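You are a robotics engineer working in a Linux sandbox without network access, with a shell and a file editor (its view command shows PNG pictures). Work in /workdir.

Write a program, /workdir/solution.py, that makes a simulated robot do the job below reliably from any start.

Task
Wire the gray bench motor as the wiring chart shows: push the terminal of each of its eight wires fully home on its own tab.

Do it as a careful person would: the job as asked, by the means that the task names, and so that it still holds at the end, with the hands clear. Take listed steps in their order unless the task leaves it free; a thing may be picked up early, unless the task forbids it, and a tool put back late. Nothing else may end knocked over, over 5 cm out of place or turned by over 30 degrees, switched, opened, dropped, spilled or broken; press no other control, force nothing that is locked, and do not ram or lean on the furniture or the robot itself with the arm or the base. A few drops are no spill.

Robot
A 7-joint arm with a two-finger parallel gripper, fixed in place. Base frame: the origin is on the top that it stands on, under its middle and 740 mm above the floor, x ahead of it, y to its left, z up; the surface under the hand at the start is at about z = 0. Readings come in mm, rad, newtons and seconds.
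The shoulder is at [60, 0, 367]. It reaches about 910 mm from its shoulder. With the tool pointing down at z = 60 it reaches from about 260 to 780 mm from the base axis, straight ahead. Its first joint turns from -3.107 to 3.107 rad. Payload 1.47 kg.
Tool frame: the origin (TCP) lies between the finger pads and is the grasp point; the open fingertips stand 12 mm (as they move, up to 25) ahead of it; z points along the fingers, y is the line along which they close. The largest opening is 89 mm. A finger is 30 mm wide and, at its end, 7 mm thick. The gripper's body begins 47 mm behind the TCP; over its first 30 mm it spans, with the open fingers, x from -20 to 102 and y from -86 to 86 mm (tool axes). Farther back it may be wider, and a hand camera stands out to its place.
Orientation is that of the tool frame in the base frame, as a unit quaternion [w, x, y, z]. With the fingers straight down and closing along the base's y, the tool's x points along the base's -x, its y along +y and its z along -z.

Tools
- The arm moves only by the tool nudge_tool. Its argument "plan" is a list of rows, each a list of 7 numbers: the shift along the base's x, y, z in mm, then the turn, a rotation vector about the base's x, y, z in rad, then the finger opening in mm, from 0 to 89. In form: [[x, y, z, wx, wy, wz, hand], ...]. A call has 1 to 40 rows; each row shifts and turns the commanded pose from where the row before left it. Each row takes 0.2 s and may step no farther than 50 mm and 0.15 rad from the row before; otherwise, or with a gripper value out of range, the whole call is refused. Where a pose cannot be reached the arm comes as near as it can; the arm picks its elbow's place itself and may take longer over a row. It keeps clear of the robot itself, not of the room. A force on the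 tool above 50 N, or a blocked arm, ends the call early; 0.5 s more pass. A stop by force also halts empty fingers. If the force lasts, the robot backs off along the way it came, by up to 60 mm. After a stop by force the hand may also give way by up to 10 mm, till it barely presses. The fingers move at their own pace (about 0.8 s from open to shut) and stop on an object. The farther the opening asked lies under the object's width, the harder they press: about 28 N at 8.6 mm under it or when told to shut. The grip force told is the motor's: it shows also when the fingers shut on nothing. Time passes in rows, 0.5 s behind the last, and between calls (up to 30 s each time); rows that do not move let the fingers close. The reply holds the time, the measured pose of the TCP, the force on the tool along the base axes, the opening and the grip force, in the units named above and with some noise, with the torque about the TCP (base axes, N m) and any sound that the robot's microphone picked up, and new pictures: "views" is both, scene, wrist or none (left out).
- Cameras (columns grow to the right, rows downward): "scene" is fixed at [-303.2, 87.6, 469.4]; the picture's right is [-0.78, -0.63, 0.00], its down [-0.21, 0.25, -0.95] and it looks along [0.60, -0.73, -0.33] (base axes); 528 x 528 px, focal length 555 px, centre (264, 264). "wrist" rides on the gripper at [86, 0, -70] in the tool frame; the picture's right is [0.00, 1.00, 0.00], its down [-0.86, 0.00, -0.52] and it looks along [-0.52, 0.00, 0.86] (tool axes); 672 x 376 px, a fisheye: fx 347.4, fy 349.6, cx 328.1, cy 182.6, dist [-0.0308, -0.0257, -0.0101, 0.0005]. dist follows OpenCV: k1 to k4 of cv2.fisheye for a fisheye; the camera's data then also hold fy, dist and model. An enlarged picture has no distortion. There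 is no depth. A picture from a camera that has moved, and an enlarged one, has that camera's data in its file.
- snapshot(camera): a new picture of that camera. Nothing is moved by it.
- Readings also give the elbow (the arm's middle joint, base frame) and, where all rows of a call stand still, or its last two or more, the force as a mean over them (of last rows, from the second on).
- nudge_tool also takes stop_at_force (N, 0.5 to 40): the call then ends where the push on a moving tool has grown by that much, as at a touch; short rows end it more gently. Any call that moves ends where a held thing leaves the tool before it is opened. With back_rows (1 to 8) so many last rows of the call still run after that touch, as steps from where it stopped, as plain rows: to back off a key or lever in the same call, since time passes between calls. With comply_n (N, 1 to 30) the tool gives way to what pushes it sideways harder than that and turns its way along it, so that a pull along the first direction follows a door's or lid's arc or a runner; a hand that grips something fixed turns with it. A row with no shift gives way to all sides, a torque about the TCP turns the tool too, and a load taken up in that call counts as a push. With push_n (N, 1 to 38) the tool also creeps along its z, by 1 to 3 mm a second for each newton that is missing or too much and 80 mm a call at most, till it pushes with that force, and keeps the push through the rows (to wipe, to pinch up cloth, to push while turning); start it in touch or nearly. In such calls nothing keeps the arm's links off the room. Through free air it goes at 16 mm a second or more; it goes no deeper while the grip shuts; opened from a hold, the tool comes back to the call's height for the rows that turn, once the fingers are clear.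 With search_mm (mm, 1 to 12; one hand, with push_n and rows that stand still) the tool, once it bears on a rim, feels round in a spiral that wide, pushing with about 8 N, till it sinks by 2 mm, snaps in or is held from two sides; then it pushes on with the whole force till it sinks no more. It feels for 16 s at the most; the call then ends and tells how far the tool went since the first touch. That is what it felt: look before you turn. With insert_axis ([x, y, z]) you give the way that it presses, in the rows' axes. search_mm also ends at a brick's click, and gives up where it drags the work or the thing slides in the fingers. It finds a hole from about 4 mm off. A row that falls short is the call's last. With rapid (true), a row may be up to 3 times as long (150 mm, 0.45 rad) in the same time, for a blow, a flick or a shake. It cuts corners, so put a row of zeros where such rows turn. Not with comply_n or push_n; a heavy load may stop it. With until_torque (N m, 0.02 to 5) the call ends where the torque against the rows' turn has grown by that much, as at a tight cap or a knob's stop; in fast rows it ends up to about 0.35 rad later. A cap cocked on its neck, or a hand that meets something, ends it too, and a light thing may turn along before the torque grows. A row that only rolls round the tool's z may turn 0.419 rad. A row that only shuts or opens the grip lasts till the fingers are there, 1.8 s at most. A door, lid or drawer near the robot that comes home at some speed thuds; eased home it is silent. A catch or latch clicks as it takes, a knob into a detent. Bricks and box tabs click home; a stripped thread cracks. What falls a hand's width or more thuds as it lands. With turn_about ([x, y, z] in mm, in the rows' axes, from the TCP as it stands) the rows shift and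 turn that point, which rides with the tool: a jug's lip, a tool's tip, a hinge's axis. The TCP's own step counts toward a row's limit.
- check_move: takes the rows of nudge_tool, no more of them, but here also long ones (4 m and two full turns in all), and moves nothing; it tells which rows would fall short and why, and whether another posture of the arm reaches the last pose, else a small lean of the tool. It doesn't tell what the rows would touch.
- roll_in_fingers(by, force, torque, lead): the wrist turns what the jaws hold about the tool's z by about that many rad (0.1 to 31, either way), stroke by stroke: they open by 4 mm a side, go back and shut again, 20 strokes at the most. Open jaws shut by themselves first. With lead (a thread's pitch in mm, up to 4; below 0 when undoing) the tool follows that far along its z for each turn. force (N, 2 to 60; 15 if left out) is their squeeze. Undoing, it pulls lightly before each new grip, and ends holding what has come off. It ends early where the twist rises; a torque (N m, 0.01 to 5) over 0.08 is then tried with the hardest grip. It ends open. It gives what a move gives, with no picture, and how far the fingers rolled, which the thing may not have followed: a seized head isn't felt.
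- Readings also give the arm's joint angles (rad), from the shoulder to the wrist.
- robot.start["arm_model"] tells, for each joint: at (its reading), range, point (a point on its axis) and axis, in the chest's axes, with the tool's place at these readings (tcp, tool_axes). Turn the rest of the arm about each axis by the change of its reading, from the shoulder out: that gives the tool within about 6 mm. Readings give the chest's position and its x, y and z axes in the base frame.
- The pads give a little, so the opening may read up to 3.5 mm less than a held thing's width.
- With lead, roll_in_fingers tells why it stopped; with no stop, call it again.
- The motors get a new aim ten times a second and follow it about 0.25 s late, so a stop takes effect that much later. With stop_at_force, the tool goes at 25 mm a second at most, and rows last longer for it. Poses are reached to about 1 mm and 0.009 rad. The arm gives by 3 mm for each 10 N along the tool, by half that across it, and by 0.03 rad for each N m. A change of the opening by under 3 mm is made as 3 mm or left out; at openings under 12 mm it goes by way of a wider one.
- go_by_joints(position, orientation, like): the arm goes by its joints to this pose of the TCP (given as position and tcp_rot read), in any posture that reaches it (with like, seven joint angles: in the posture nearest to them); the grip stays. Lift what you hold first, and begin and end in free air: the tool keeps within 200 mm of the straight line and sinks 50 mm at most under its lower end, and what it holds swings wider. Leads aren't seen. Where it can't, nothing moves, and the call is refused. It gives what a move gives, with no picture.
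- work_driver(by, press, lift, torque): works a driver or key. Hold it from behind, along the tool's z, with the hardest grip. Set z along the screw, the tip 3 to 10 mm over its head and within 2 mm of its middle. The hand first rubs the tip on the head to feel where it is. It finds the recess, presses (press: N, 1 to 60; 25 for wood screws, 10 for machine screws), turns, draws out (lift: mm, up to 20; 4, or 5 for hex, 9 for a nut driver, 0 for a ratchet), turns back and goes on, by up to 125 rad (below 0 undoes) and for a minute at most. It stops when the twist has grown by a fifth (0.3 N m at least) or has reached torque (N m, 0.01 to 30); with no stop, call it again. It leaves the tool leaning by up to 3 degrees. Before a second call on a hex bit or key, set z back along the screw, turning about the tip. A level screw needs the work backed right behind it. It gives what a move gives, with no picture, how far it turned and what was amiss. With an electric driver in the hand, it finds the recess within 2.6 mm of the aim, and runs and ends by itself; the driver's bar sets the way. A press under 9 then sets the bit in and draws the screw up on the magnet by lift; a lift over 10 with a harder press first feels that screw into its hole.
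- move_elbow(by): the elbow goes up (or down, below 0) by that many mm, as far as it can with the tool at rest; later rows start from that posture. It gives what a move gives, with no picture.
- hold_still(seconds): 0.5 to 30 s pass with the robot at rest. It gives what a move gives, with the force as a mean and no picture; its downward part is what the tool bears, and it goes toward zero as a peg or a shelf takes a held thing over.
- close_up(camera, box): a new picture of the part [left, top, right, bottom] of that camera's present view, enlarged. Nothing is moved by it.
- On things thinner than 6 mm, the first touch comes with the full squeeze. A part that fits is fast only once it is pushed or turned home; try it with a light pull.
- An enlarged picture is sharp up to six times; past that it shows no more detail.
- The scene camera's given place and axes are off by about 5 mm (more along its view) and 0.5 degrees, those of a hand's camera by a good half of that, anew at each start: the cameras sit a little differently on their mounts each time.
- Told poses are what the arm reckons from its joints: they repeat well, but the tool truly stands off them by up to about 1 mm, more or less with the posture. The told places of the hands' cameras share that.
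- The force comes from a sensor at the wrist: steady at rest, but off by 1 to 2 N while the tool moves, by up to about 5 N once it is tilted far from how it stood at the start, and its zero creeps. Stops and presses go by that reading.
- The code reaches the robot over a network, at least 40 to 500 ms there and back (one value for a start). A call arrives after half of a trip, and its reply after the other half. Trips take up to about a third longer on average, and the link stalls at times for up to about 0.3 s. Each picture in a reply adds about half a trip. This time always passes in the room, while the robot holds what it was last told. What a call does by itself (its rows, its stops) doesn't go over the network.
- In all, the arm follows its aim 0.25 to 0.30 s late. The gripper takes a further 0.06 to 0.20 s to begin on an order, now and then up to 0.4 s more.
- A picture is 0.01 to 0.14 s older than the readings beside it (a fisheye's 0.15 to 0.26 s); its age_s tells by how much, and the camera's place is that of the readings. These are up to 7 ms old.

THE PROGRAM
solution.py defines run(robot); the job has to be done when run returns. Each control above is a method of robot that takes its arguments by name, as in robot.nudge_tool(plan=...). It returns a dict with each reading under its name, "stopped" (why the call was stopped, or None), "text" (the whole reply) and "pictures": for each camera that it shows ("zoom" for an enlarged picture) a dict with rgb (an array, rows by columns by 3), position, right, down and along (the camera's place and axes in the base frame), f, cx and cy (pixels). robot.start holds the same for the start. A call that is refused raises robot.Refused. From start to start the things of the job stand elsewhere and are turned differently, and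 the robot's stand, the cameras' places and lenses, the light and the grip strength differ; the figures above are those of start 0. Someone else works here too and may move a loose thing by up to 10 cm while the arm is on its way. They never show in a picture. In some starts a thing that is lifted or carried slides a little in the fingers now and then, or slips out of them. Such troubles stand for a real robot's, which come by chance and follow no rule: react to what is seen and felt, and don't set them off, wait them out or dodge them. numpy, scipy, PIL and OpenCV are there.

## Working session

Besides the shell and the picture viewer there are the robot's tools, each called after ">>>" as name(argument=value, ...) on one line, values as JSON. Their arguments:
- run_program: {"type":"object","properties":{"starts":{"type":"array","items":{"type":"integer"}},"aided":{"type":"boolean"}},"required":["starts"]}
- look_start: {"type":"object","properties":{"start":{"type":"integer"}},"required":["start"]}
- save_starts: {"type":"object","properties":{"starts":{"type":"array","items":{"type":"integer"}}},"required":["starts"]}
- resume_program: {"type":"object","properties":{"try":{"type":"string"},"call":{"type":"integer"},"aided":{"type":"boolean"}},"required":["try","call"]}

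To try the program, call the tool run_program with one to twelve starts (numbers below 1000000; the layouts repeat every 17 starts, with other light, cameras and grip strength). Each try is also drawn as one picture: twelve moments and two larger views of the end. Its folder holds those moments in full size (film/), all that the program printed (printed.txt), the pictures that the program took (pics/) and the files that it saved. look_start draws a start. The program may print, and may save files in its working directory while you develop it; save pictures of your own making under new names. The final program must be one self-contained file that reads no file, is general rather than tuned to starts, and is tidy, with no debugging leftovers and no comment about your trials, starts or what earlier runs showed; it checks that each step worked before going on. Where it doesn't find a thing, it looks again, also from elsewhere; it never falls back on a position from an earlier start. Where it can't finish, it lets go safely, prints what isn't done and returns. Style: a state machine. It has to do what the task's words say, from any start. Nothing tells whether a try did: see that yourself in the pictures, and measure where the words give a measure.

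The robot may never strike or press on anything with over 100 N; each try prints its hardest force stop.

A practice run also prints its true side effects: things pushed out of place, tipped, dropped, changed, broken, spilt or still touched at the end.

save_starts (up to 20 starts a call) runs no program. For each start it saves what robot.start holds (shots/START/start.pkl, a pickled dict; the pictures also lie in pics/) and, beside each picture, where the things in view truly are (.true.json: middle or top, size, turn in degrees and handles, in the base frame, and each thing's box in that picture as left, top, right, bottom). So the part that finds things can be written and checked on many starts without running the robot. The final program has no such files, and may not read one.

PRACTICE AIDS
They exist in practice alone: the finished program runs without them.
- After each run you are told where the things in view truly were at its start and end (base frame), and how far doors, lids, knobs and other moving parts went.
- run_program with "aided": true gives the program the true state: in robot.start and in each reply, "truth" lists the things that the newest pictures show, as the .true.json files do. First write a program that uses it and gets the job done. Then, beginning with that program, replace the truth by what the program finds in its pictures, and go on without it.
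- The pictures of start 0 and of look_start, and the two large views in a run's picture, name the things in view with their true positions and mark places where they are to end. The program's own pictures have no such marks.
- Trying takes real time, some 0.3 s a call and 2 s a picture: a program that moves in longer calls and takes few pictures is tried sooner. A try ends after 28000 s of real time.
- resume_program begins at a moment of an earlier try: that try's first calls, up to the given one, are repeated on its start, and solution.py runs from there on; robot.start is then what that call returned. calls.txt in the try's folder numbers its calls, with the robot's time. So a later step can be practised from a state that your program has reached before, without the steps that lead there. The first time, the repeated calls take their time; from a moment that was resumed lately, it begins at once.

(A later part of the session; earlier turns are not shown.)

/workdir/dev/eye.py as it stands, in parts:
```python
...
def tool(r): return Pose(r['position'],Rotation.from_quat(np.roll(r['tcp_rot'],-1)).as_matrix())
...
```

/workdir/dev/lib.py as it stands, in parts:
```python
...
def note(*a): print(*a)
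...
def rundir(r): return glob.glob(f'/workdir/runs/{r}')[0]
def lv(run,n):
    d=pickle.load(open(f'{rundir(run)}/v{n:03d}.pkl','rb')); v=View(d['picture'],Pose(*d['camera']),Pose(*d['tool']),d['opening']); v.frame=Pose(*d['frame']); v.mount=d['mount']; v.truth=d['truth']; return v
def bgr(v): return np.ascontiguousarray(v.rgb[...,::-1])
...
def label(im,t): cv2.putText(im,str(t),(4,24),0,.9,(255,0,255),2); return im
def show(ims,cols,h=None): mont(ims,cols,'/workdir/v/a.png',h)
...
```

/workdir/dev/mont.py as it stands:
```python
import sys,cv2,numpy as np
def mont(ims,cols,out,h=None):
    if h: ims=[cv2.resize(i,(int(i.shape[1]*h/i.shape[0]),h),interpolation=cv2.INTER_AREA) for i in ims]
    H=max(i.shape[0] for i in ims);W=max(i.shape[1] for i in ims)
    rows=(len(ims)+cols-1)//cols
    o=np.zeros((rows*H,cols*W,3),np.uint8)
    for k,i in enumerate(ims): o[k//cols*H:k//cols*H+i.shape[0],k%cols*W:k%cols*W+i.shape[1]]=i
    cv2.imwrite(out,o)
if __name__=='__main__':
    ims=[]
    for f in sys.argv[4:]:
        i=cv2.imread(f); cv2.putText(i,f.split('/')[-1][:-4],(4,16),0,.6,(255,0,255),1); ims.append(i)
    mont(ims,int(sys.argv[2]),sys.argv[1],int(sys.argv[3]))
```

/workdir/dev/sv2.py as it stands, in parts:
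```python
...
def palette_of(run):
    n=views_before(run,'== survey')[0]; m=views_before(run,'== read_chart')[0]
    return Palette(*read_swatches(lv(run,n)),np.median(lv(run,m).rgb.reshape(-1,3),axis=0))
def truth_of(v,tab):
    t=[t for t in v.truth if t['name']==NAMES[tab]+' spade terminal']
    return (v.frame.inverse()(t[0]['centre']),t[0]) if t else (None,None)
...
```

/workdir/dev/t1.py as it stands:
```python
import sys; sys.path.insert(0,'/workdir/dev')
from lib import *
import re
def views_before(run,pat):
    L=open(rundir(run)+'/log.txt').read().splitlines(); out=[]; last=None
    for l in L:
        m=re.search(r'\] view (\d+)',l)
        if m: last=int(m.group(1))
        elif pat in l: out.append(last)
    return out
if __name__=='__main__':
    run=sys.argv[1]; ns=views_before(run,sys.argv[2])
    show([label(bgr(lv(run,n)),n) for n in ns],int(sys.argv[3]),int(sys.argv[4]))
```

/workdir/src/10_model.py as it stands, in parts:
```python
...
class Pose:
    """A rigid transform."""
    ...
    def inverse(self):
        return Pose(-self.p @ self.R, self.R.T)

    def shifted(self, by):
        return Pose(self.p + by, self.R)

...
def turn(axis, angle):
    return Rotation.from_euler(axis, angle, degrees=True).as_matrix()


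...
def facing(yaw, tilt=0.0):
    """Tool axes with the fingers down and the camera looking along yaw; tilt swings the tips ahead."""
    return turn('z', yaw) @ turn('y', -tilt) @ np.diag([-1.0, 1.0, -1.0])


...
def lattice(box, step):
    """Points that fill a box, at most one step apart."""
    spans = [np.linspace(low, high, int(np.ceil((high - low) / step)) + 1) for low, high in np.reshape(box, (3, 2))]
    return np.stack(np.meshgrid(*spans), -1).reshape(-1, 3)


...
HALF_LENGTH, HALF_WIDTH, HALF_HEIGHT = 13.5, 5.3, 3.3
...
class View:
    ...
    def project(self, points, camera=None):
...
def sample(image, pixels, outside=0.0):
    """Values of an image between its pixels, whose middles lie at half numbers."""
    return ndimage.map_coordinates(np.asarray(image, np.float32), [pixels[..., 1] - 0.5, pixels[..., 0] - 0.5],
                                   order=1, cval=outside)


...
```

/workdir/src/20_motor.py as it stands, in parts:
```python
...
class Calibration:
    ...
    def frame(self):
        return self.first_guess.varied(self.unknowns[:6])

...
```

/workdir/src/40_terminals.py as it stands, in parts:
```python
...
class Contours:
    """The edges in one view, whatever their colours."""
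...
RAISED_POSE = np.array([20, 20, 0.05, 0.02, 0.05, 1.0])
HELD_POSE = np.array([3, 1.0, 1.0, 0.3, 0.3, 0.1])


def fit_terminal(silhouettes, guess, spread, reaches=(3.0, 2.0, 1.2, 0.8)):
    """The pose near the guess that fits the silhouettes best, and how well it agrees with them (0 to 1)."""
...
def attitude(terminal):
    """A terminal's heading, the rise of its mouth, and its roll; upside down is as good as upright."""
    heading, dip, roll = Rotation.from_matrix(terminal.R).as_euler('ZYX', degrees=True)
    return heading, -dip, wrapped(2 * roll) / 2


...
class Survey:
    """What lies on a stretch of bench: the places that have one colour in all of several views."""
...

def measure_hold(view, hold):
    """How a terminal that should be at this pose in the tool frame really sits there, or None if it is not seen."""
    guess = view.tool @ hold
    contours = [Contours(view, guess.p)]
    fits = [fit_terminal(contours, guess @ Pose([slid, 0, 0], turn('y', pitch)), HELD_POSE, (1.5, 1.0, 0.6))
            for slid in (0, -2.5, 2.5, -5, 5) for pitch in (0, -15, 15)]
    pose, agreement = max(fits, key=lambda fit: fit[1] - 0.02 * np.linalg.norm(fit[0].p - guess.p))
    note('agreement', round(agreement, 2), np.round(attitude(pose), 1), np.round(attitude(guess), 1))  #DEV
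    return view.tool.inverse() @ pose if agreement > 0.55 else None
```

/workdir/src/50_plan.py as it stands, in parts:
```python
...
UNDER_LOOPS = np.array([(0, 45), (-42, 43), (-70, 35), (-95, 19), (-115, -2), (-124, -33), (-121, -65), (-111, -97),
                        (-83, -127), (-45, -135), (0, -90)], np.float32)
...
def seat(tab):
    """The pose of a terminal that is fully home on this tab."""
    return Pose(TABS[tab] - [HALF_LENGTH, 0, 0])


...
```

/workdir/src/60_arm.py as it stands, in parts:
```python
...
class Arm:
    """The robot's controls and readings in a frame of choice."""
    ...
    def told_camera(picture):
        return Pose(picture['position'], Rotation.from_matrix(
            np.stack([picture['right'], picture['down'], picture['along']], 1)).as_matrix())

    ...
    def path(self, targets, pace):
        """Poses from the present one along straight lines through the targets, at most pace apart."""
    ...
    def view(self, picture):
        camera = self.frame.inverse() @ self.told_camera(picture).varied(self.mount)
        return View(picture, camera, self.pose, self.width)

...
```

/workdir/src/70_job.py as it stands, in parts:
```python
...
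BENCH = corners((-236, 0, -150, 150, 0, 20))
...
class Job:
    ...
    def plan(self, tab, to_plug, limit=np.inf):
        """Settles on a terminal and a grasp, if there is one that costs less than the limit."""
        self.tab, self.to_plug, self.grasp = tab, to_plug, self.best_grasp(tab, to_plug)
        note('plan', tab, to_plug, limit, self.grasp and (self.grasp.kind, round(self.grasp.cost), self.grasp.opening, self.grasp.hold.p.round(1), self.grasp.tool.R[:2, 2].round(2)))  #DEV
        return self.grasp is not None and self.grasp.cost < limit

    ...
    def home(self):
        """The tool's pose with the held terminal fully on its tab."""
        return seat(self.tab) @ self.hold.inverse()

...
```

>>> resume_program(try="019_start0", call=541, aided=true)

```text
start 0: the program ran to its end; ended at 1120 s after 65 calls; force stops 1, the hardest at 50 N; side effects: none; picture: runs/022_start0/film.png
truly, at the start (base frame, mm): white motor wire middle [225.0, -399.0, 12.0]; white spade terminal middle [210.0, -454.0, 3.0], turned 175.0 degrees; black motor wire middle [198.0, -386.0, 9.0]; black spade terminal middle [158.0, -458.0, 3.0], turned -179.0 degrees; green motor wire middle [160.0, -368.0, 8.0]; green spade terminal middle [70.0, -444.0, 3.0], turned 180.0 degrees; red motor wire middle [234.0, -612.0, 17.0]; red spade terminal middle [210.0, -589.0, 3.0], turned 0.0 degrees; orange motor wire middle [209.0, -605.0, 10.0]; orange spade terminal middle [176.0, -545.0, 3.0], turned -1.0 degrees; brown motor wire middle [192.0, -615.0, 8.0]; brown spade terminal middle [145.0, -538.0, 3.0], turned 6.0 degrees; blue motor wire middle [184.0, -657.0, 7.0]; blue spade terminal middle [123.0, -596.0, 3.0], turned 8.0 degrees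; yellow motor wire middle [161.0, -667.0, 6.0]; yellow spade terminal middle [72.0, -587.0, 3.0], turned 7.0 degrees
truly, at the end (base frame, mm): white motor wire middle [232.0, -387.0, 12.0]; white spade terminal middle [188.0, -426.0, 3.0], turned 144.0 degrees; black motor wire middle [210.0, -382.0, 9.0]; black spade terminal middle [160.0, -452.0, 3.0], turned 166.0 degrees; green motor wire middle [162.0, -367.0, 8.0]; green spade terminal middle [70.0, -444.0, 3.0], turned 179.0 degrees; red motor wire middle [215.0, -550.0, 38.0]; red spade terminal middle [246.0, -521.0, 56.0], turned -90.0 degrees; orange motor wire middle [209.0, -576.0, 27.0]; orange spade terminal middle [246.0, -551.0, 56.0], turned -90.0 degrees; brown motor wire middle [195.0, -555.0, 9.0]; brown spade terminal middle [240.0, -487.0, 5.0], turned -79.0 degrees; blue motor wire middle [184.0, -657.0, 7.0]; blue spade terminal middle [123.0, -596.0, 3.0], turned 5.0 degrees; yellow motor wire middle [135.0, -604.0, 9.0]; yellow spade terminal middle [67.0, -590.0, 9.0], turned -5.0 degrees
```

```bash
cd /workdir; grep -v '] eye' runs/022_start0/log.txt | sed 's/  */ /g; s/ j-*[0-9]\.[-0-9.,]* / /' | cut -c1-120 | head -75; cat > /tmp/a.py <<'E'
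import sys; sys.path.insert(0,'/workdir/dev')
from pl import *
run='022_start0'
show([label(bgr(lv(run,n)),n) for n in [1,2,3,4]],4,480)
E
python /tmp/a.py
```

```text
 c2 n5 w89 [-19.4 0.9 190.5] yaw-0.1 tilt-14.9 F [-0.1 0.8 -0.2] 88.8 0.0 
[1042s c4] view 1
 c5 n7 w89 [-59.2 -50.4 150.2] yaw35.0 tilt0.0 F [-0.1 0.3 0.4] 88.8 0.0 
[1045s c7] view 2
 c8 n10 w89 [-59.6 60. 149.9] yaw-35.0 tilt-0.0 F [-0.2 1.2 0.4] 88.8 0.1 
[1049s c10] view 3
 c11 n9 w89 [ 29.9 5.3 214.1] yaw0.2 tilt-25.2 F [-0.3 0.3 0.1] 88.8 0.0 
[1052s c13] view 4
 c14 n4 w89 [-58.7 0. 190.4] yaw0.0 tilt0.2 F [-0.1 0.9 0.3] 88.8 0.0 
 c15 n1 w19 [-34.8 -15.2 168.1] yaw-0.2 tilt-0.1 F [-0.6 0.1 0.7] 19.9 0.0 
 c16 n20 w19 [-26.3 -15. 77.5] yaw-0.0 tilt0.3 F [0. 0.9 0.2] 19.1 0.1 
[1061s c17] red (-14,-17,55) h4 t94 top60
 c18 n1 w0 [-26.3 -15.1 77.6] yaw-0.0 tilt0.3 F [-0. 1. 0.3] 10.7 27.6 
[1062s c19] red (-14,-16,55) h2 t94 top60
 c20 n1 w0 [-26.2 -15.1 77.7] yaw-0.0 tilt0.1 F [-2.3 1.2 0.3] 10.7 27.7 
 c21 n3 w0 [-25.9 -14.9 77.9] yaw-0.0 tilt-0.5 F [-6. 1.5 0.5] 10.7 27.9 
 c22 n3 w0 [-25.7 -14.8 77.8] yaw-0.2 tilt-0.3 F [-9.8 3. 1. ] 10.7 28.2 
 c23 n3 w0 [-25.4 -14.5 77.8] yaw-0.3 tilt-0.3 F [-12.6 1.9 0.7] 10.7 28.1 
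 c24 n3 w0 [-25.2 -14.5 77.8] yaw-0.2 tilt-0.1 F [-16.7 2.2 1.6] 10.7 27.7 
 c25 n3 w0 [-24.9 -14.5 78.1] yaw-0.5 tilt-0.3 F [-20.8 3.1 3. ] 10.7 28.2 
 c26 n3 w0 [-24.8 -14.4 78.1] yaw-0.0 tilt-0.1 F [-24.2 -0.1 0. ] 10.5 28.0 
 c27 n3 w0 [-24.6 -14.7 78.3] yaw0.1 tilt-0.5 F [-28.8 3.6 3.3] 10.5 27.5 
 c28 n3 w0 [-24.6 -14.3 78.3] yaw-0.5 tilt-0.3 F [-32.5 1.5 2.2] 10.5 28.2 
 c29 n7 w0 [-24.8 -14.7 78.3] yaw0.1 tilt-0.2 F [-2.9 2.7 0.5] 10.5 27.7 
 c30 n1 w0 [-25. -14.6 78.2] yaw0.1 tilt0.1 F [1.7 0.3 0.2] 10.5 28.0 
[1076s c30] pushed False [ 0.5 0.4 -0.1] pull 4.6 0.2 [1.7 0.3 0.2]
 c31 n1 w0 [-25. -14.6 78.2] yaw0.0 tilt-0.1 F [-2.4 2.3 1.2] 10.5 28.6 
[1076s c31] True
[1076s c32] red (-13,-16,56) h0 t91 top59
 c33 n1 w17 [-23.8 -14.7 78.1] yaw0.0 tilt-0.1 F [-0.5 1.1 0.4] 16.8 0.0 
 c34 n12 w17 [-50.3 -15.1 116.5] yaw0.0 tilt-0.1 F [0.1 0.7 0. ] 16.4 0.1 
 c35 n3 w17 [-65.7 -14. 189.9] yaw0.0 tilt-0.1 F [0. 0.9 0. ] 16.4 0.0 
[1082s c36] red (-13,-16,56) h0 t91 top59
 c37 n2 w19 [-33.2 14.9 168.6] yaw0.1 tilt0.3 F [-0.1 1. 0.4] 19.5 0.0 
 c38 n21 w19 [-25.8 14.6 77.2] yaw0.1 tilt-0.1 F [-0.4 1. 0.5] 19.5 0.0 
[1089s c39] brown (-13,14,56) h0 t89 top60
 c40 n1 w0 [-26. 15.1 77.1] yaw0.1 tilt-0.1 F [-0.6 2.1 0.7] 10.7 27.7 
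[1090s c41] brown (-13,14,56) h1 t90 top59
 c42 n1 w0 [-26. 15.2 77.1] yaw0.1 tilt0.1 F [2.2 1.4 0.5] 10.7 28.1 
 c43 n1 w0 [-26.1 15.1 77. ] yaw0.2 tilt0.2 F [4.9 1.3 0.4] 10.7 27.4 
 c44 n1 w0 [-26.2 15.1 77. ] yaw0.3 tilt0.3 F [6.8 0.8 0.5] 10.7 27.9 
 c45 n1 w0 [-26.9 15. 76.7] yaw0.5 tilt0.5 F [8.8 1.1 0.5] 10.7 27.8 
 c46 n1 w0 [-29.2 15. 77. ] yaw0.5 tilt0.3 F [8.8 0. 0.5] 10.7 28.0 
 c47 n1 w0 [-36.6 15.1 77. ] yaw0.1 tilt0.0 F [0. 1. 0.1] 10.7 27.7 pop 
[1096s c48] brown (-24,14,56) h1 t90 top60
 c49 n1 w17 [-37.6 14.4 77. ] yaw0.1 tilt0.0 F [-0.1 0.9 0.1] 16.8 0.1 
 c50 n12 w17 [-61.9 14.7 115.3] yaw0.1 tilt0.0 F [-0.4 1.1 0.3] 16.8 0.1 
 c51 n4 w17 [-77.1 14.5 190. ] yaw-0.0 tilt-0.0 F [-0.2 1. 0.3] 16.4 0.1 
[1103s c52] brown (-19,18,5) h11 t85 top10
 c53 n3 w89 [-20.5 -0.6 189.8] yaw-0.3 tilt-15.3 F [-0.5 0.5 0. ] 88.8 0.1 
[1106s c55] view 5
 c56 n7 w89 [-59.5 -50.1 150.2] yaw35.1 tilt0.4 F [-0.4 1. 0.8] 88.8 0.1 
[1109s c58] view 6
 c59 n10 w89 [-58.4 60.6 149.8] yaw-34.4 tilt0.0 F [-0.1 0.8 0.2] 88.8 0.0 
[1114s c61] view 7
 c62 n8 w89 [ 30.1 4.8 214.6] yaw-0.3 tilt-25.4 F [-0.5 0.5 -0.1] 88.8 0.1 
[1117s c64] view 8
 c65 n4 w89 [-59.4 -0.3 190.6] yaw0.1 tilt0.0 F [-0.3 1.1 0.4] 88.8 0.0 
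[1120s c65] END cpu 1.663893438
```

View /workdir/v/a.png

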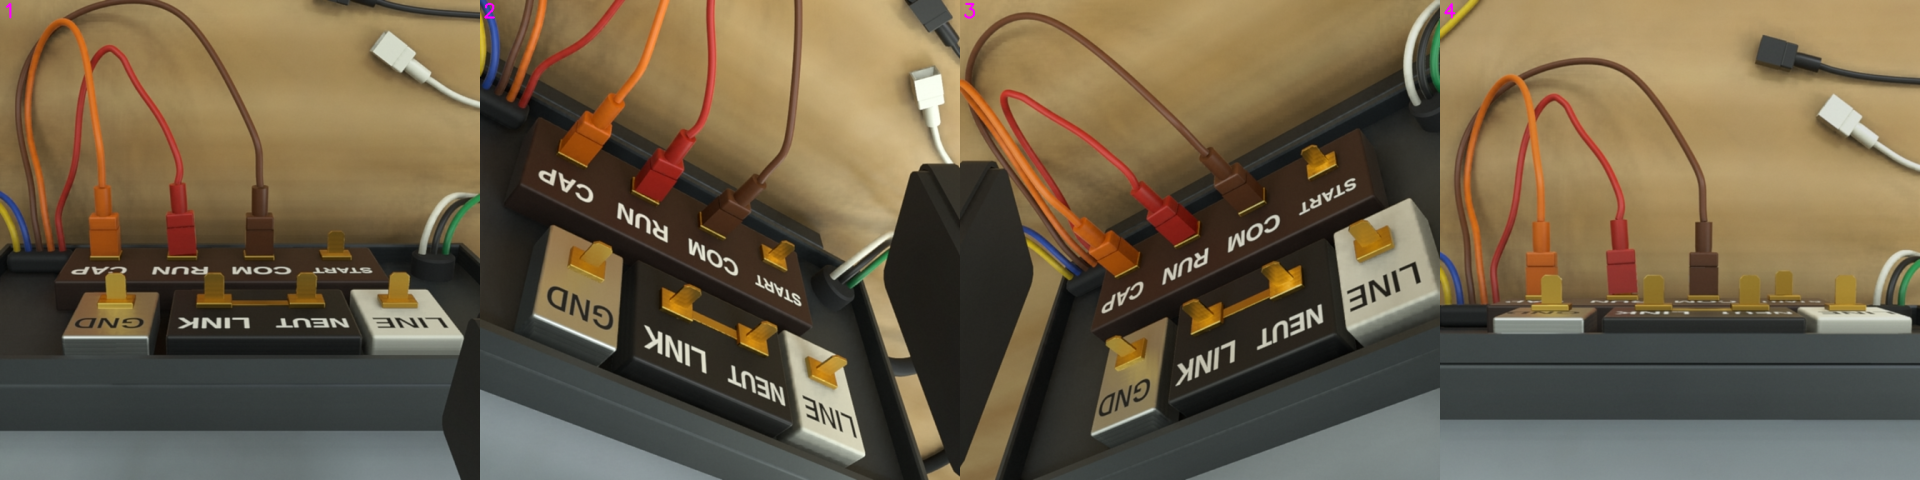

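```bash
cd /workdir; grep -h '] hold ' runs/016_start6/log.txt | head -2; cat > dev/hd.py <<'E'
import sys; sys.path.insert(0,'/workdir/dev')
from sv2 import *
import re
def dataset(runs):
    D=[]
    for run in runs:
        last=tab=None; state=None
        for l in open(rundir(run)+'/log.txt'):
            m=re.search(r'\] view (\d+)',l)
            if m: last=int(m.group(1))
            m=re.search(r'== (\w+) (\d)',l)
            if m: state,tab=m.group(1),int(m.group(2))
            m=re.search(r'\] hold \[([^\]]*)\]',l)
            if m:
                v=lv(run,last); p,t=truth_of(v,tab)
                if p is None: continue
                D.append(dict(run=run,n=last,tab=tab,state=state,guess=np.array(m.group(1).split(),float),true=v.tool.inverse()(p),tilt=t['tilt'],v=v))
    return D
if __name__=='__main__':
    D=dataset(['019_start0','019_start2','019_start6','019_start15'])
    # vertical profiles mapped on the terminal's top plane
    ims=[]
    for d in D:
        if d['state']!='lift' or abs(d['tilt']-90)>1 or abs(d['v'].tool.R[2,2])<0.999: continue
        v=d['v']; rev=d['guess'][0]>0
        g=v.tool@Pose(d['guess'],facing(180*rev).T)
        import lib; lib.note=lambda *a:None
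        pose,ag=fit_terminal([Contours(v,g.p)],g,np.array([3,1,.01,.001,.001,.001]),(1.5,1,.6))
        xs=np.arange(-22,20,0.05); ys=np.arange(-7,7,0.1)
        P=np.stack(np.meshgrid(xs,ys,[3.3],indexing='ij'),-1)[:,:,0]
        px=v.project(pose(P)).astype(np.float32)-0.5
        im=cv2.remap(bgr(v),px[...,0],px[...,1],cv2.INTER_LINEAR); im=(255*(im/255)**0.6).astype(np.uint8)
        for x in range(-20,20,1): cv2.line(im,(0,int((x+22)/0.05)),(12 if x%5==0 else 5,int((x+22)/0.05)),(255,0,255) if x else (0,255,0),1)
        if ag>0.85: ims.append(im)
    cv2.imwrite('/workdir/v/a.png',np.hstack(ims[2:16]))
E
python dev/hd.py
```

```text
[168s c111] hold [-11.91   0.    24.02] [-12.15  -0.88  24.04] [86.9  1.7 -0.2] 0.63 ('TRUE', array([-11.78,  -0.79,  23.6 ]), 90)
[175s c115] hold [-11.91   0.    24.02] [-12.98   0.12  24.03] [ 0.4  4.7 -0.4] 0.29 ('TRUE', array([-12.89,   0.64,  23.15]), 92)
```

View /workdir/v/a.png

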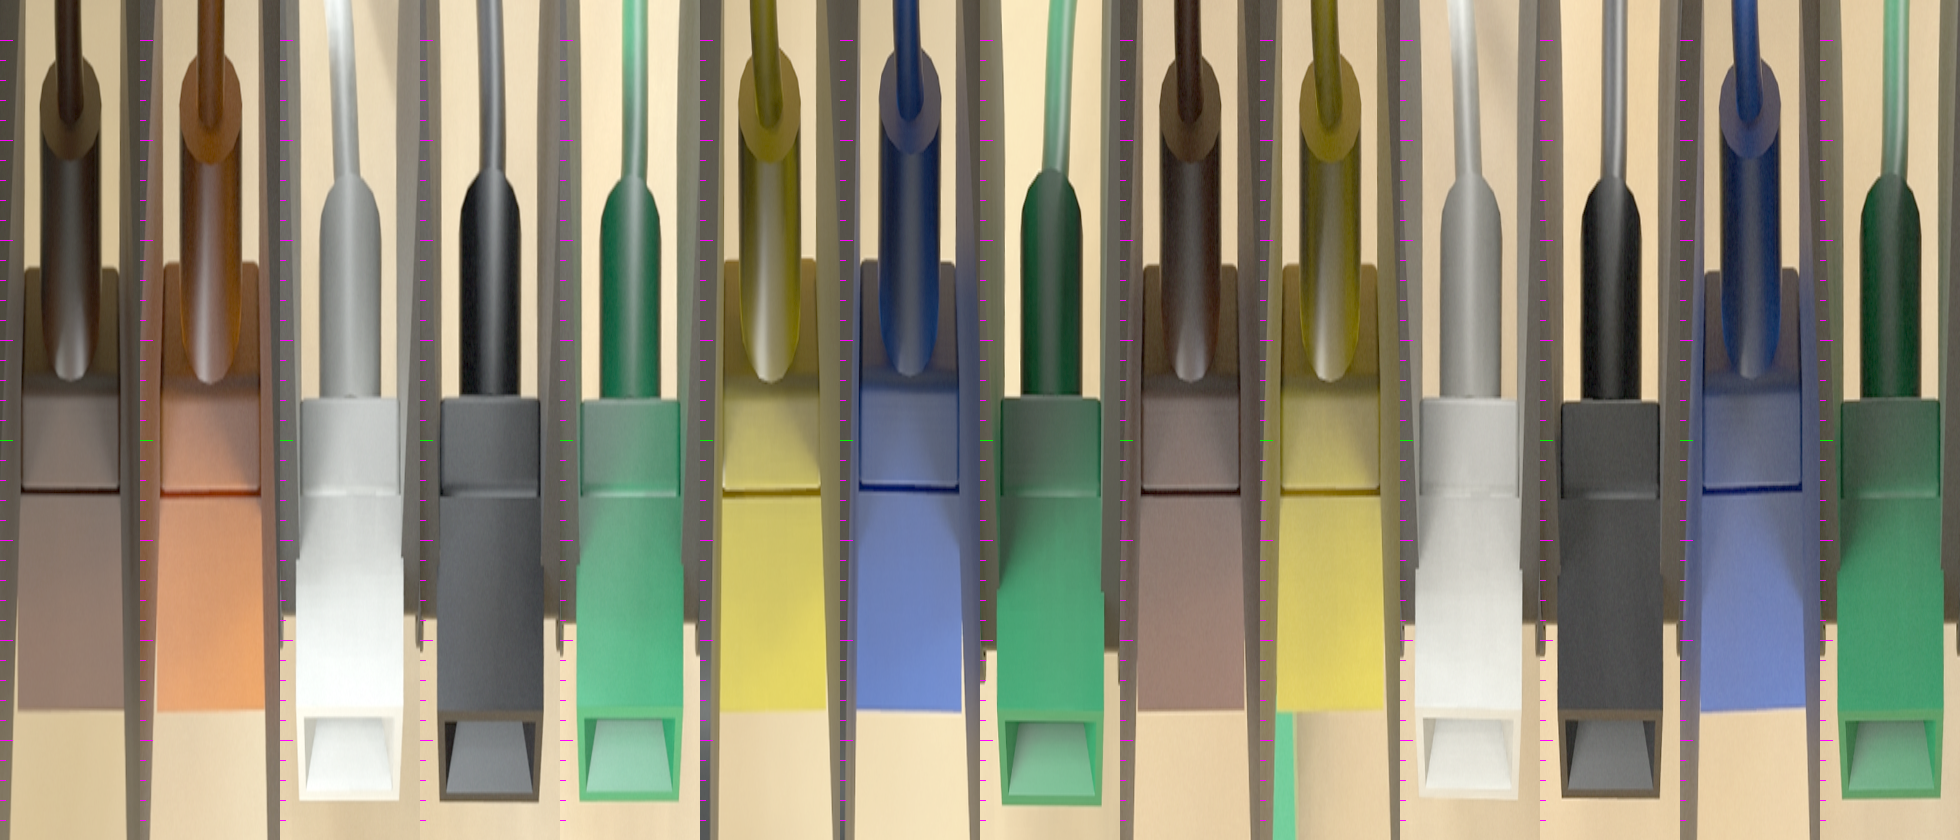

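```bash
cd /workdir; python - <<'E'
s=open('src/40_terminals.py').read()
i=s.index('def measure_hold')
s=s[:i]+'''def cross_edges(from_behind):
    """Four points on each of the edges that run across a terminal, as far as they are seen from this end."""
    def line(x, z, places=(-4, -1.5, 1.5, 4)):
        return [[x, y, z] for y in places]

    def rim(*angles):
        return [turn('x', angle) @ [-HALF_LENGTH, 0, 3.2] for angle in angles]
    edges = [line(HALF_LENGTH, HALF_HEIGHT), line(2.5, HALF_HEIGHT), rim(-45, -30, 30, 45)]
    if from_behind:
        return edges + [line(-2.5, -3.1, (-4.2, -3.7, 3.7, 4.2)), rim(130, 145, 215, 230)]
    return edges + [line(HALF_LENGTH, -HALF_HEIGHT), line(-2.1, HALF_HEIGHT)]


def measure_hold(view, hold):
    """How a terminal that should be at this pose in the tool frame really sits there, or None if it is not seen.

    Between the flat pads it can only slide and swivel about the place where they pinch it.
    """
    guess = view.tool @ hold
    scale = view.scale(guess.p)
    slopes = ndimage.gaussian_filter(np.log(view.rgb + 20.0), (0.15 * scale, 0.15 * scale, 0), order=(1, 0, 0))
    sharpness = np.linalg.norm(slopes, axis=2) * scale
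    sharpness = sharpness ** 2 / (sharpness ** 2 + 0.3 ** 2)
    marks = np.reshape(cross_edges(guess.inverse()(view.camera.p)[0] < 0), (-1, 3))
    plain = lattice((4.5, 12, -3, 3, HALF_HEIGHT, HALF_HEIGHT), 1.5)
    slides, fits = lattice((-8, 8, 0, 0, -4, 4), 0.25), []
    for pitch in range(-40, 41, 2):
        swivel = Pose([-1, 0, 0], turn('y', pitch)) @ Pose([1, 0, 0])
        shown, stray = (sample(sharpness, view.project(guess(swivel(points) + slides[:, None]))).mean(1)
                        for points in (marks, plain))
        scores = shown - 0.5 * stray - abs(slides) @ [0.01, 0, 0.05] - 0.004 * abs(pitch)
        fits.append((scores.max(), shown[scores.argmax()], swivel.shifted(slides[scores.argmax()])))
    _, agreement, change = max(fits, key=lambda fit: fit[0])
    note('agreement', round(agreement, 2), change.p, np.round(attitude(change)[1]))  #DEV
    return hold @ change if agreement > 0.55 else None


'''
s=s.replace("HELD_POSE = np.array([3, 1.0, 1.0, 0.3, 0.3, 0.1])\n","")
open('src/40_terminals.py','w').write(s)
E
cat > dev/hd2.py <<'E'
import sys; sys.path.insert(0,'/workdir/dev')
import lib
from hd import *
import time
N=[]
lib.note=lambda *a:N.append(a)
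D=dataset(sys.argv[1:]); R=[]
t0=time.time()
for d in D:
    v=d['v']; rev=d['guess'][0]>0
    if d['state']=='lift': z=d['guess'][2]; x=d['guess'][0]
    c=v.frame.inverse()@Arm.told_camera(v.picture); v.tool=v.tool.shifted(c.p-v.tool([86.63,-0.4,-69.74])); true=v.tool.inverse()(truth_of(v,d['tab'])[0])
    h=measure_hold(v,Pose([x,0,z],facing(180*rev).T)); a=N[-1][1]
    if h is None: print(d['run'],d['n'],d['tab'],d['state'],'NONE',a,true,d['tilt'],v.opening); continue
    e=np.r_[(h.p-true)[[0,2]],attitude(v.tool@h)[1]-(d['tilt']-90),a]; R.append(e)
    if (abs(e[:3])>[2.2,2,5]).any(): print(d['run'],d['n'],d['tab'],d['state'],e,N[-1][2:],v.opening)
R=np.array(R); print(len(R),R.mean(0),R.std(0),np.percentile(R[:,3],[0,5,50]),(time.time()-t0)/len(D))
E
OMP_NUM_THREADS=1 python dev/hd2.py 019_start0 019_start2 019_start6 019_start15 016_start0 016_start6 016_start4 016_start9 016_start10 016_start15
```

```text
019_start0 41 2 lift [ 2.16 -2.19 -0.97  0.64] (array([-2.,  0.,  0.]), np.float64(-0.0)) 10.7
019_start0 42 2 carry NONE 0.55 [-12.45  -0.98  22.97] 92 10.7
019_start2 74 6 push [-3.76  1.66  1.02  0.65] (array([3.25, 0.  , 0.07]), np.float64(4.0)) 10.7
019_start2 75 6 push [-3.11  1.33  1.01  0.66] (array([3.  , 0.  , 0.07]), np.float64(4.0)) 10.7
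019_start2 76 6 push [-3.42  1.67  1.01  0.73] (array([3.  , 0.  , 0.07]), np.float64(4.0)) 10.7
019_start6 83 5 carry [-1.41  2.62 -1.4   0.86] (array([-2.  ,  0.  , -2.47]), np.float64(2.0)) 10.8
019_start15 49 3 lift [-2.62  0.34 -1.3   0.72] (array([-0.  ,  0.  ,  0.22]), np.float64(-2.0)) 10.8
019_start15 62 0 carry [-2.56  0.72 -0.56  0.79] (array([-0.25,  0.  , -0.22]), np.float64(2.0)) 10.5
016_start0 34 2 carry NONE 0.35 [-10.14  -0.68  20.22] 85 10.7
016_start0 35 2 carry NONE 0.44 [-10.32  -1.21  20.28] 84 10.7
016_start6 28 0 carry NONE 0.28 [-11.07  -0.32  23.77] 90 10.4
016_start6 29 0 carry NONE 0.48 [-11.44  -0.04  22.77] 92 10.4
016_start6 50 3 carry NONE 0.33 [-15.8    0.31  25.62] 91 10.8
016_start6 51 3 carry NONE 0.25 [-15.77  -0.1   25.36] 91 10.8
016_start6 62 1 carry NONE 0.39 [-11.29   0.19  22.93] 91 10.4
016_start6 63 1 carry NONE 0.33 [-11.2   -0.2   23.65] 91 10.4
016_start6 68 2 carry NONE 0.25 [-12.32   0.1   25.29] 90 10.8
016_start6 69 2 carry NONE 0.45 [-11.88  -0.17  25.46] 90 10.8
016_start6 74 5 carry NONE 0.51 [11.8   0.39 22.26] 91 10.8
016_start6 75 5 carry NONE 0.45 [11.43 -0.07 21.86] 93 10.8
016_start6 80 4 carry NONE 0.48 [11.09  0.23 21.97] 92 10.8
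016_start6 81 4 carry NONE 0.42 [10.26 -0.48 21.45] 92 10.8
016_start6 86 7 carry [ 2.49 -1.31  2.    0.56] (array([5.75, 0.  , 0.03]), np.float64(2.0)) 10.8
016_start6 87 7 carry NONE 0.46 [10.53 -0.72 23.66] 92 10.8
016_start6 92 6 carry [-6.26 -3.87 -4.92  0.56] (array([-2.76,  0.  , -0.1 ]), np.float64(-6.0)) 10.8
016_start6 93 6 carry NONE 0.54 [17.02 -0.33 25.8 ] 89 10.8
016_start15 70 1 carry NONE 0.28 [-9.29  1.37 22.3 ] 91 10.8
016_start15 71 1 carry NONE 0.26 [-9.76 -1.96 21.86] 91 10.5
016_start15 76 0 carry NONE 0.28 [-9.44  0.8  22.43] 90 10.8
016_start15 77 0 carry NONE 0.3 [-9.39 -2.3  22.45] 91 10.5
016_start15 100 3 carry NONE 0.32 [-13.67   0.83  24.18] 89 10.8
016_start15 101 3 carry NONE 0.23 [-12.86  -1.79  23.56] 89 10.8
90 [-0.7   0.1   0.18  0.78] [1.37 0.91 1.28 0.1 ] [0.56 0.62 0.79] 0.573815501896681
```

```bash
cd /workdir; cat > /tmp/a.py <<'E'
import sys; sys.path.insert(0,'/workdir/dev')
from pl import *
show([label(bgr(lv(r,n)),n) for r,n in [('016_start6',28),('016_start6',50),('016_start6',74),('016_start15',70),('019_start0',41),('019_start0',42),('019_start6',83),('019_start15',62)]],4,400)
E
python /tmp/a.py; grep -B2 -A1 '] hold' runs/016_start6/log.txt | head -9 | cut -c1-120
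```

```text
   c109 n4 w0 [-196.3  -45.4   56.1] yaw86.4 tilt0.0 F [ 0.3  0.1 -0.2] 10.4 28.0 j7=0.09  
[168s c111] view 28
[168s c111] hold [-11.91   0.    24.02] [-12.15  -0.88  24.04] [86.9  1.7 -0.2] 0.63 ('TRUE', array([-11.78,  -0.79,  23
   c112 n15 w0 [-76.   44.7 109.1] yaw-0.2 tilt0.1 F [ 0.3 -0.2  0. ] 10.8 27.8 j7=1.71  
   c113 n5 w0 [-41.1  44.5  79.6] yaw-0.0 tilt-0.2 F [ 0.3 -0.2  0.2] 10.4 28.3 j7=1.75  
[175s c115] view 29
[175s c115] hold [-11.91   0.    24.02] [-12.98   0.12  24.03] [ 0.4  4.7 -0.4] 0.29 ('TRUE', array([-12.89,   0.64,  23
[175s c115] == push 0
--
```

View /workdir/v/a.png

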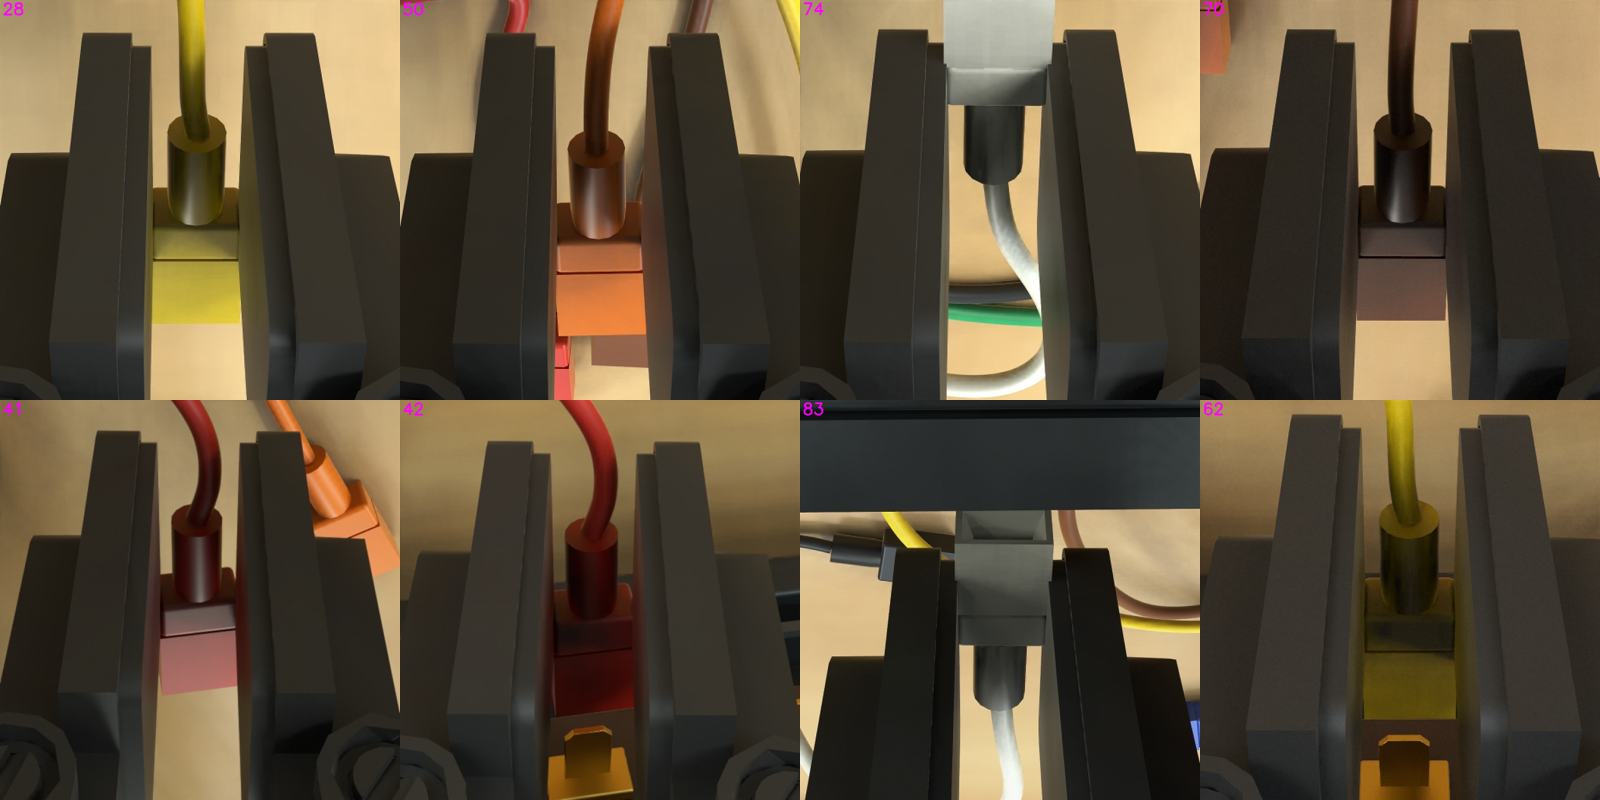

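```bash
cd /workdir; python - <<'E'
s=open('src/40_terminals.py').read()
s=s.replace("""    slides, fits = lattice((-8, 8, 0, 0, -4, 4), 0.25), []
    for pitch in range(-40, 41, 2):
        swivel = Pose([-1, 0, 0], turn('y', pitch)) @ Pose([1, 0, 0])
""","""    slides, fits = lattice((-8, 8, 0, 0, -2, 2), 0.25) * [1, 1, 2], []
    squared = -round(attitude(hold)[2])
    for pitch, roll in itertools.product(range(-40, 41, 2), {0, -5, 5, -10, 10, squared, squared // 2}):
        swivel = Pose([-1, 0, 0], turn('x', roll) @ turn('y', pitch)) @ Pose([1, 0, 0])
""")
s=s.replace("- 0.004 * abs(pitch)\n","- 0.004 * (abs(pitch) + abs(roll))\n").replace("np.round(attitude(change)[1]))","np.round(attitude(change)[1:]))").replace("if agreement > 0.55 else None\n\n\n","if agreement > 0.52 else None\n\n\n")
open('src/40_terminals.py','w').write(s)
E
sed -i "s/if d\['state'\]=='lift': z/if d['state']=='lift' or d['run'][:3]=='016': z/" dev/hd2.py
OMP_NUM_THREADS=1 python dev/hd2.py 019_start0 019_start2 019_start6 019_start15 > /tmp/1.txt & OMP_NUM_THREADS=1 python dev/hd2.py 016_start0 016_start6 016_start4 016_start9 016_start10 016_start15; wait; cat /tmp/1.txt
```

```text
016_start0 34 2 carry [-3.01  2.41  1.19  0.88] (array([ 1.25,  0.  , -0.07]), array([-4.,  0.])) 10.7
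016_start0 35 2 carry [-3.08  2.35  1.65  0.84] (array([ 1.5 ,  0.  , -0.07]), array([-4.,  0.])) 10.7
016_start6 74 5 carry NONE 0.52 [11.8   0.39 22.26] 91 10.8
016_start6 75 5 carry NONE 0.46 [11.43 -0.07 21.86] 93 10.8
016_start6 80 4 carry NONE 0.48 [11.09  0.23 21.97] 92 10.8
016_start6 81 4 carry NONE 0.45 [10.26 -0.48 21.45] 92 10.8
016_start6 87 7 carry NONE 0.49 [10.53 -0.72 23.66] 92 10.8
016_start6 92 6 carry NONE 0.52 [16.51 -0.12 25.86] 89 10.8
016_start6 93 6 carry [-31.28   0.46  15.14   0.71] (array([2.47, 0.  , 0.24]), array([14.,  0.])) 10.8
016_start15 70 1 carry [-3.74  1.26 -0.91  0.6 ] (array([ 0.75,  0.  , -1.  ]), array([-0.,  0.])) 10.8
016_start15 71 1 carry NONE 0.51 [-9.76 -1.96 21.86] 91 10.5
016_start15 76 0 carry [-2.44  1.46 -0.07  0.64] (array([ 0.,  0., -1.]), array([-0.,  0.])) 10.8
016_start15 77 0 carry [-2.24  0.94 -0.87  0.64] (array([-0.25,  0.  , -0.5 ]), array([-0.,  0.])) 10.5
17 [-3.02  0.8   0.97  0.72] [7.18 0.74 3.64 0.09] [0.58 0.6  0.71] 1.6222121020158131
019_start0 41 2 lift [ 2.16 -2.19 -0.97  0.78] (array([-2.,  0.,  0.]), array([ -0., -10.])) 10.7
019_start0 42 2 carry [ 2.21 -1.45 -1.89  0.68] (array([-1.75,  0.  , -0.5 ]), array([-0., -5.])) 10.7
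019_start2 74 6 push [-3.76  1.66  1.02  0.65] (array([3.25, 0.  , 0.07]), array([4., 0.])) 10.7
019_start2 75 6 push [-3.11  1.33  0.99  0.7 ] (array([3.  , 0.01, 0.07]), array([ 4., -5.])) 10.7
019_start2 76 6 push [-3.42  1.67  1.01  0.73] (array([3.  , 0.  , 0.07]), array([4., 0.])) 10.7
019_start6 83 5 carry [-1.41  2.62 -1.4   0.86] (array([-2.  ,  0.  , -2.47]), array([2., 0.])) 10.8
019_start15 49 3 lift [-2.87  0.59 -1.3   0.7 ] (array([ 0.25,  0.  , -0.03]), array([-2.,  0.])) 10.8
019_start15 62 0 carry [-2.31  0.47 -0.56  0.77] (array([-0.5 ,  0.  ,  0.03]), array([2., 0.])) 10.5
89 [-0.63  0.15  0.06  0.79] [1.24 0.79 1.07 0.09] [0.61 0.65 0.8 ] 1.5173178067368067
```

```bash
cd /workdir; cat > /tmp/a.py <<'E'
import sys; sys.path.insert(0,'/workdir/dev')
from pl import *
ims=[]
for run,n in (('019_start2',59),('019_start6',76),('019_start15',66)):
    n=[k for k in views_before(run,'loose {') if k>=n-1][0]
    S=Survey([lv(run,k) for k in range(n-2,n+1)],palette_of(run),BENCH); im=plan(S)
    cv2.polylines(im,[np.stack([336+2*UNDER_LOOPS[:,1],460+2*UNDER_LOOPS[:,0]],1).astype(np.int32)],True,(255,0,255),1)
    for d in (100,150,200): cv2.line(im,(0,460-2*d),(20,460-2*d),(0,0,0))
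    ims.append(im)
    P=S.points[0]; print([(y,P[(abs(P[:,1]-y)<3)&(P[:,0]<-70)][:,[0,2]].mean(0).round().tolist()) for y in (-110,-90,-70,-50,-30,-10,10)])
show(ims,3,600)
E
python /tmp/a.py 2>&1 | grep -v Warn
```

```text
[(-110, [-103.0, 5.0]), (-90, [-121.0, 7.0]), (-70, [-129.0, 8.0]), (-50, [-131.0, 9.0]), (-30, [-126.0, 12.0]), (-10, [-112.0, 17.0]), (10, [-91.0, 28.0])]
[(-110, [-97.0, 4.0]), (-90, [-106.0, 3.0]), (-70, [-111.0, 3.0]), (-50, [-114.0, 4.0]), (-30, [-112.0, 29.0]), (-10, [-108.0, 10.0]), (10, [-93.0, 23.0])]
[(-110, [-88.0, 4.0]), (-90, [-105.0, 3.0]), (-70, [-115.0, 3.0]), (-50, [-120.0, 4.0]), (-30, [-121.0, 9.0]), (-10, [-116.0, 6.0]), (10, [-100.0, 16.0])]
```

View /workdir/v/a.png

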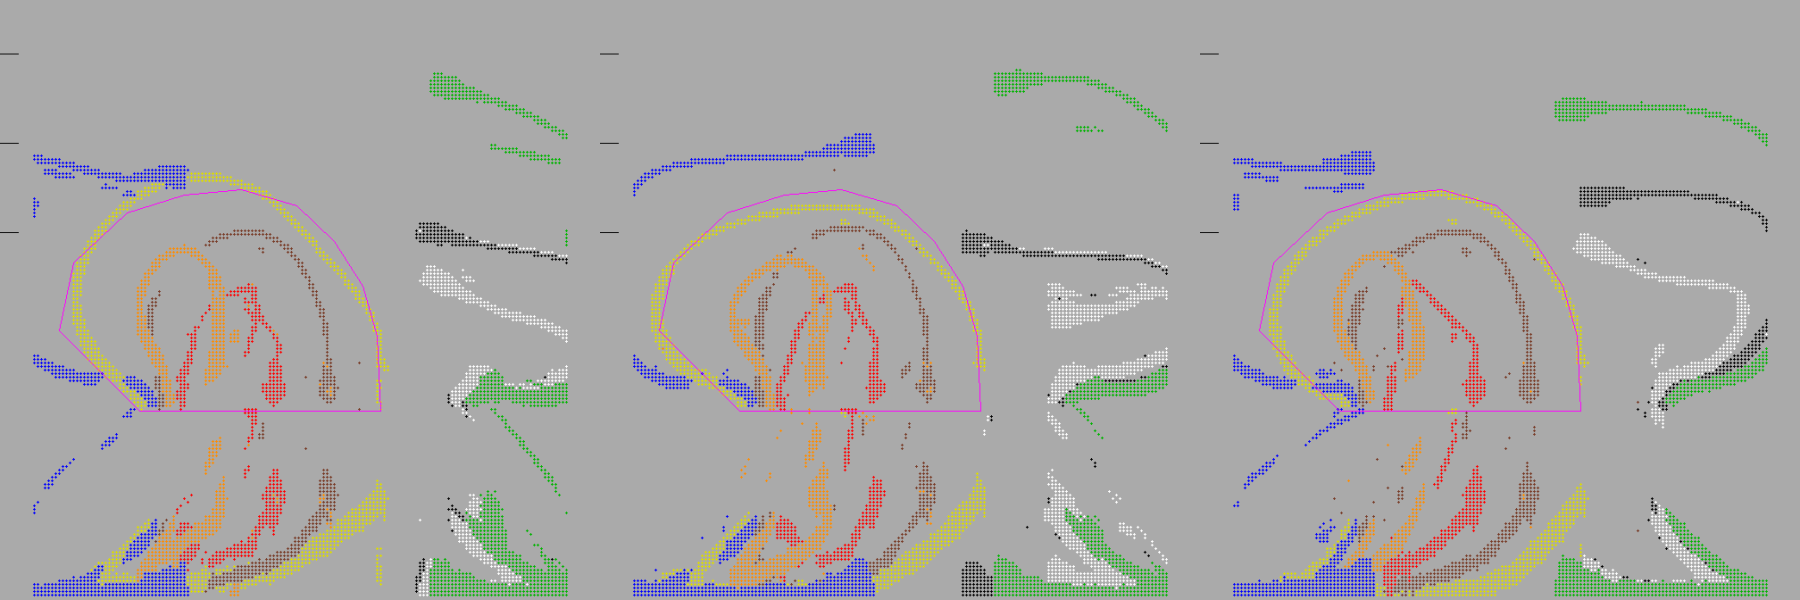

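```bash
cd /workdir; cat >> src/40_terminals.py <<'E'
def measure_seat(views, home):
    """The pose of a terminal that should sit at home on its tab, and how well the pictures agree with it."""
    contours = [Contours(view, home.p) for view in views]
    mouth = Pose([HALF_LENGTH, 0, 0])
    guesses = [home @ mouth @ Pose([-out, 0, 0], turn('z', yaw) @ turn('y', pitch)) @ mouth.inverse()
               for out in range(8) for yaw in range(-15, 16, 3) for pitch in range(-12, 13, 4)]
    guess = max(guesses, key=lambda pose: sum(seen.agreement(pose) for seen in contours))
    return fit_terminal(contours, guess, SEATED_POSE, (1.0, 0.6, 0.6))


E
sed -i 's/^RAISED_POSE = \(.*\)$/RAISED_POSE = \1\nSEATED_POSE = np.array([3, 1, 1, 0.02, 0.2, 0.2])/' src/40_terminals.py
cat > /tmp/a.py <<'E'
import sys; sys.path.insert(0,'/workdir/dev')
from pl import *
for run,ns,tabs in (('022_start0',(1,2,3),range(5)),('022_start0',(5,6,7),range(4)),('019_start2',(93,),range(8))):
    V=[lv(run,n) for n in ns]
    for tab in tabs:
        t=time.time(); p,a=measure_seat(V,seat(tab)); print(run,ns,NAMES[tab],p.p-seat(tab).p,np.round(attitude(p),1),round(a,2),round(time.time()-t,1))
E
OMP_NUM_THREADS=1 python /tmp/a.py
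```

```text
022_start0 (1, 2, 3) yellow [0.43 1.73 2.94] [ -6.  -12.4   0.5] 0.3 19.8
022_start0 (1, 2, 3) brown [ 0.1  -0.23  0.58] [ 0.7 -0.9  0.1] 0.85 22.5
022_start0 (1, 2, 3) red [-0.81 -0.72 -0.1 ] [4.1 3.5 0.2] 0.74 18.0
022_start0 (1, 2, 3) orange [ 0.16 -0.11  0.56] [ 0.3 -1.4  0.3] 0.86 14.4
022_start0 (1, 2, 3) black [ 0.41  1.9  -2.01] [-8.8  5.1 -0.1] 0.35 19.8
022_start0 (5, 6, 7) yellow [-0.15 -0.43  0.72] [-0.2  0.5 -0.1] 0.29 21.1
022_start0 (5, 6, 7) brown [ 0.04 -0.12  3.42] [ -2.7 -13.9  -0.8] 0.32 19.5
022_start0 (5, 6, 7) red [ 0.08 -0.23  0.48] [0.3 0.2 0.3] 0.84 19.4
022_start0 (5, 6, 7) orange [ 0.17 -0.21  0.67] [ 0.1 -1.4  0.2] 0.91 20.1Traceback (most recent call last):
  File "/tmp/a.py", line 4, in <module>
    V=[lv(run,n) for n in ns]
       ~~^^^^^^^
  File "/workdir/dev/lib.py", line 19, in lv
    d=pickle.load(open(f'{rundir(run)}/v{n:03d}.pkl','rb')); v=View(d['picture'],Pose(*d['camera']),Pose(*d['tool']),d['opening']); v.frame=Pose(*d['frame']); v.mount=d['mount']; v.truth=d['truth']; return v
                  ~~~~^^^^^^^^^^^^^^^^^^^^^^^^^^^^^^^^^^^^
FileNotFoundError: [Errno 2] No such file or directory: '/workdir/runs/019_start2/v093.pkl'
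```

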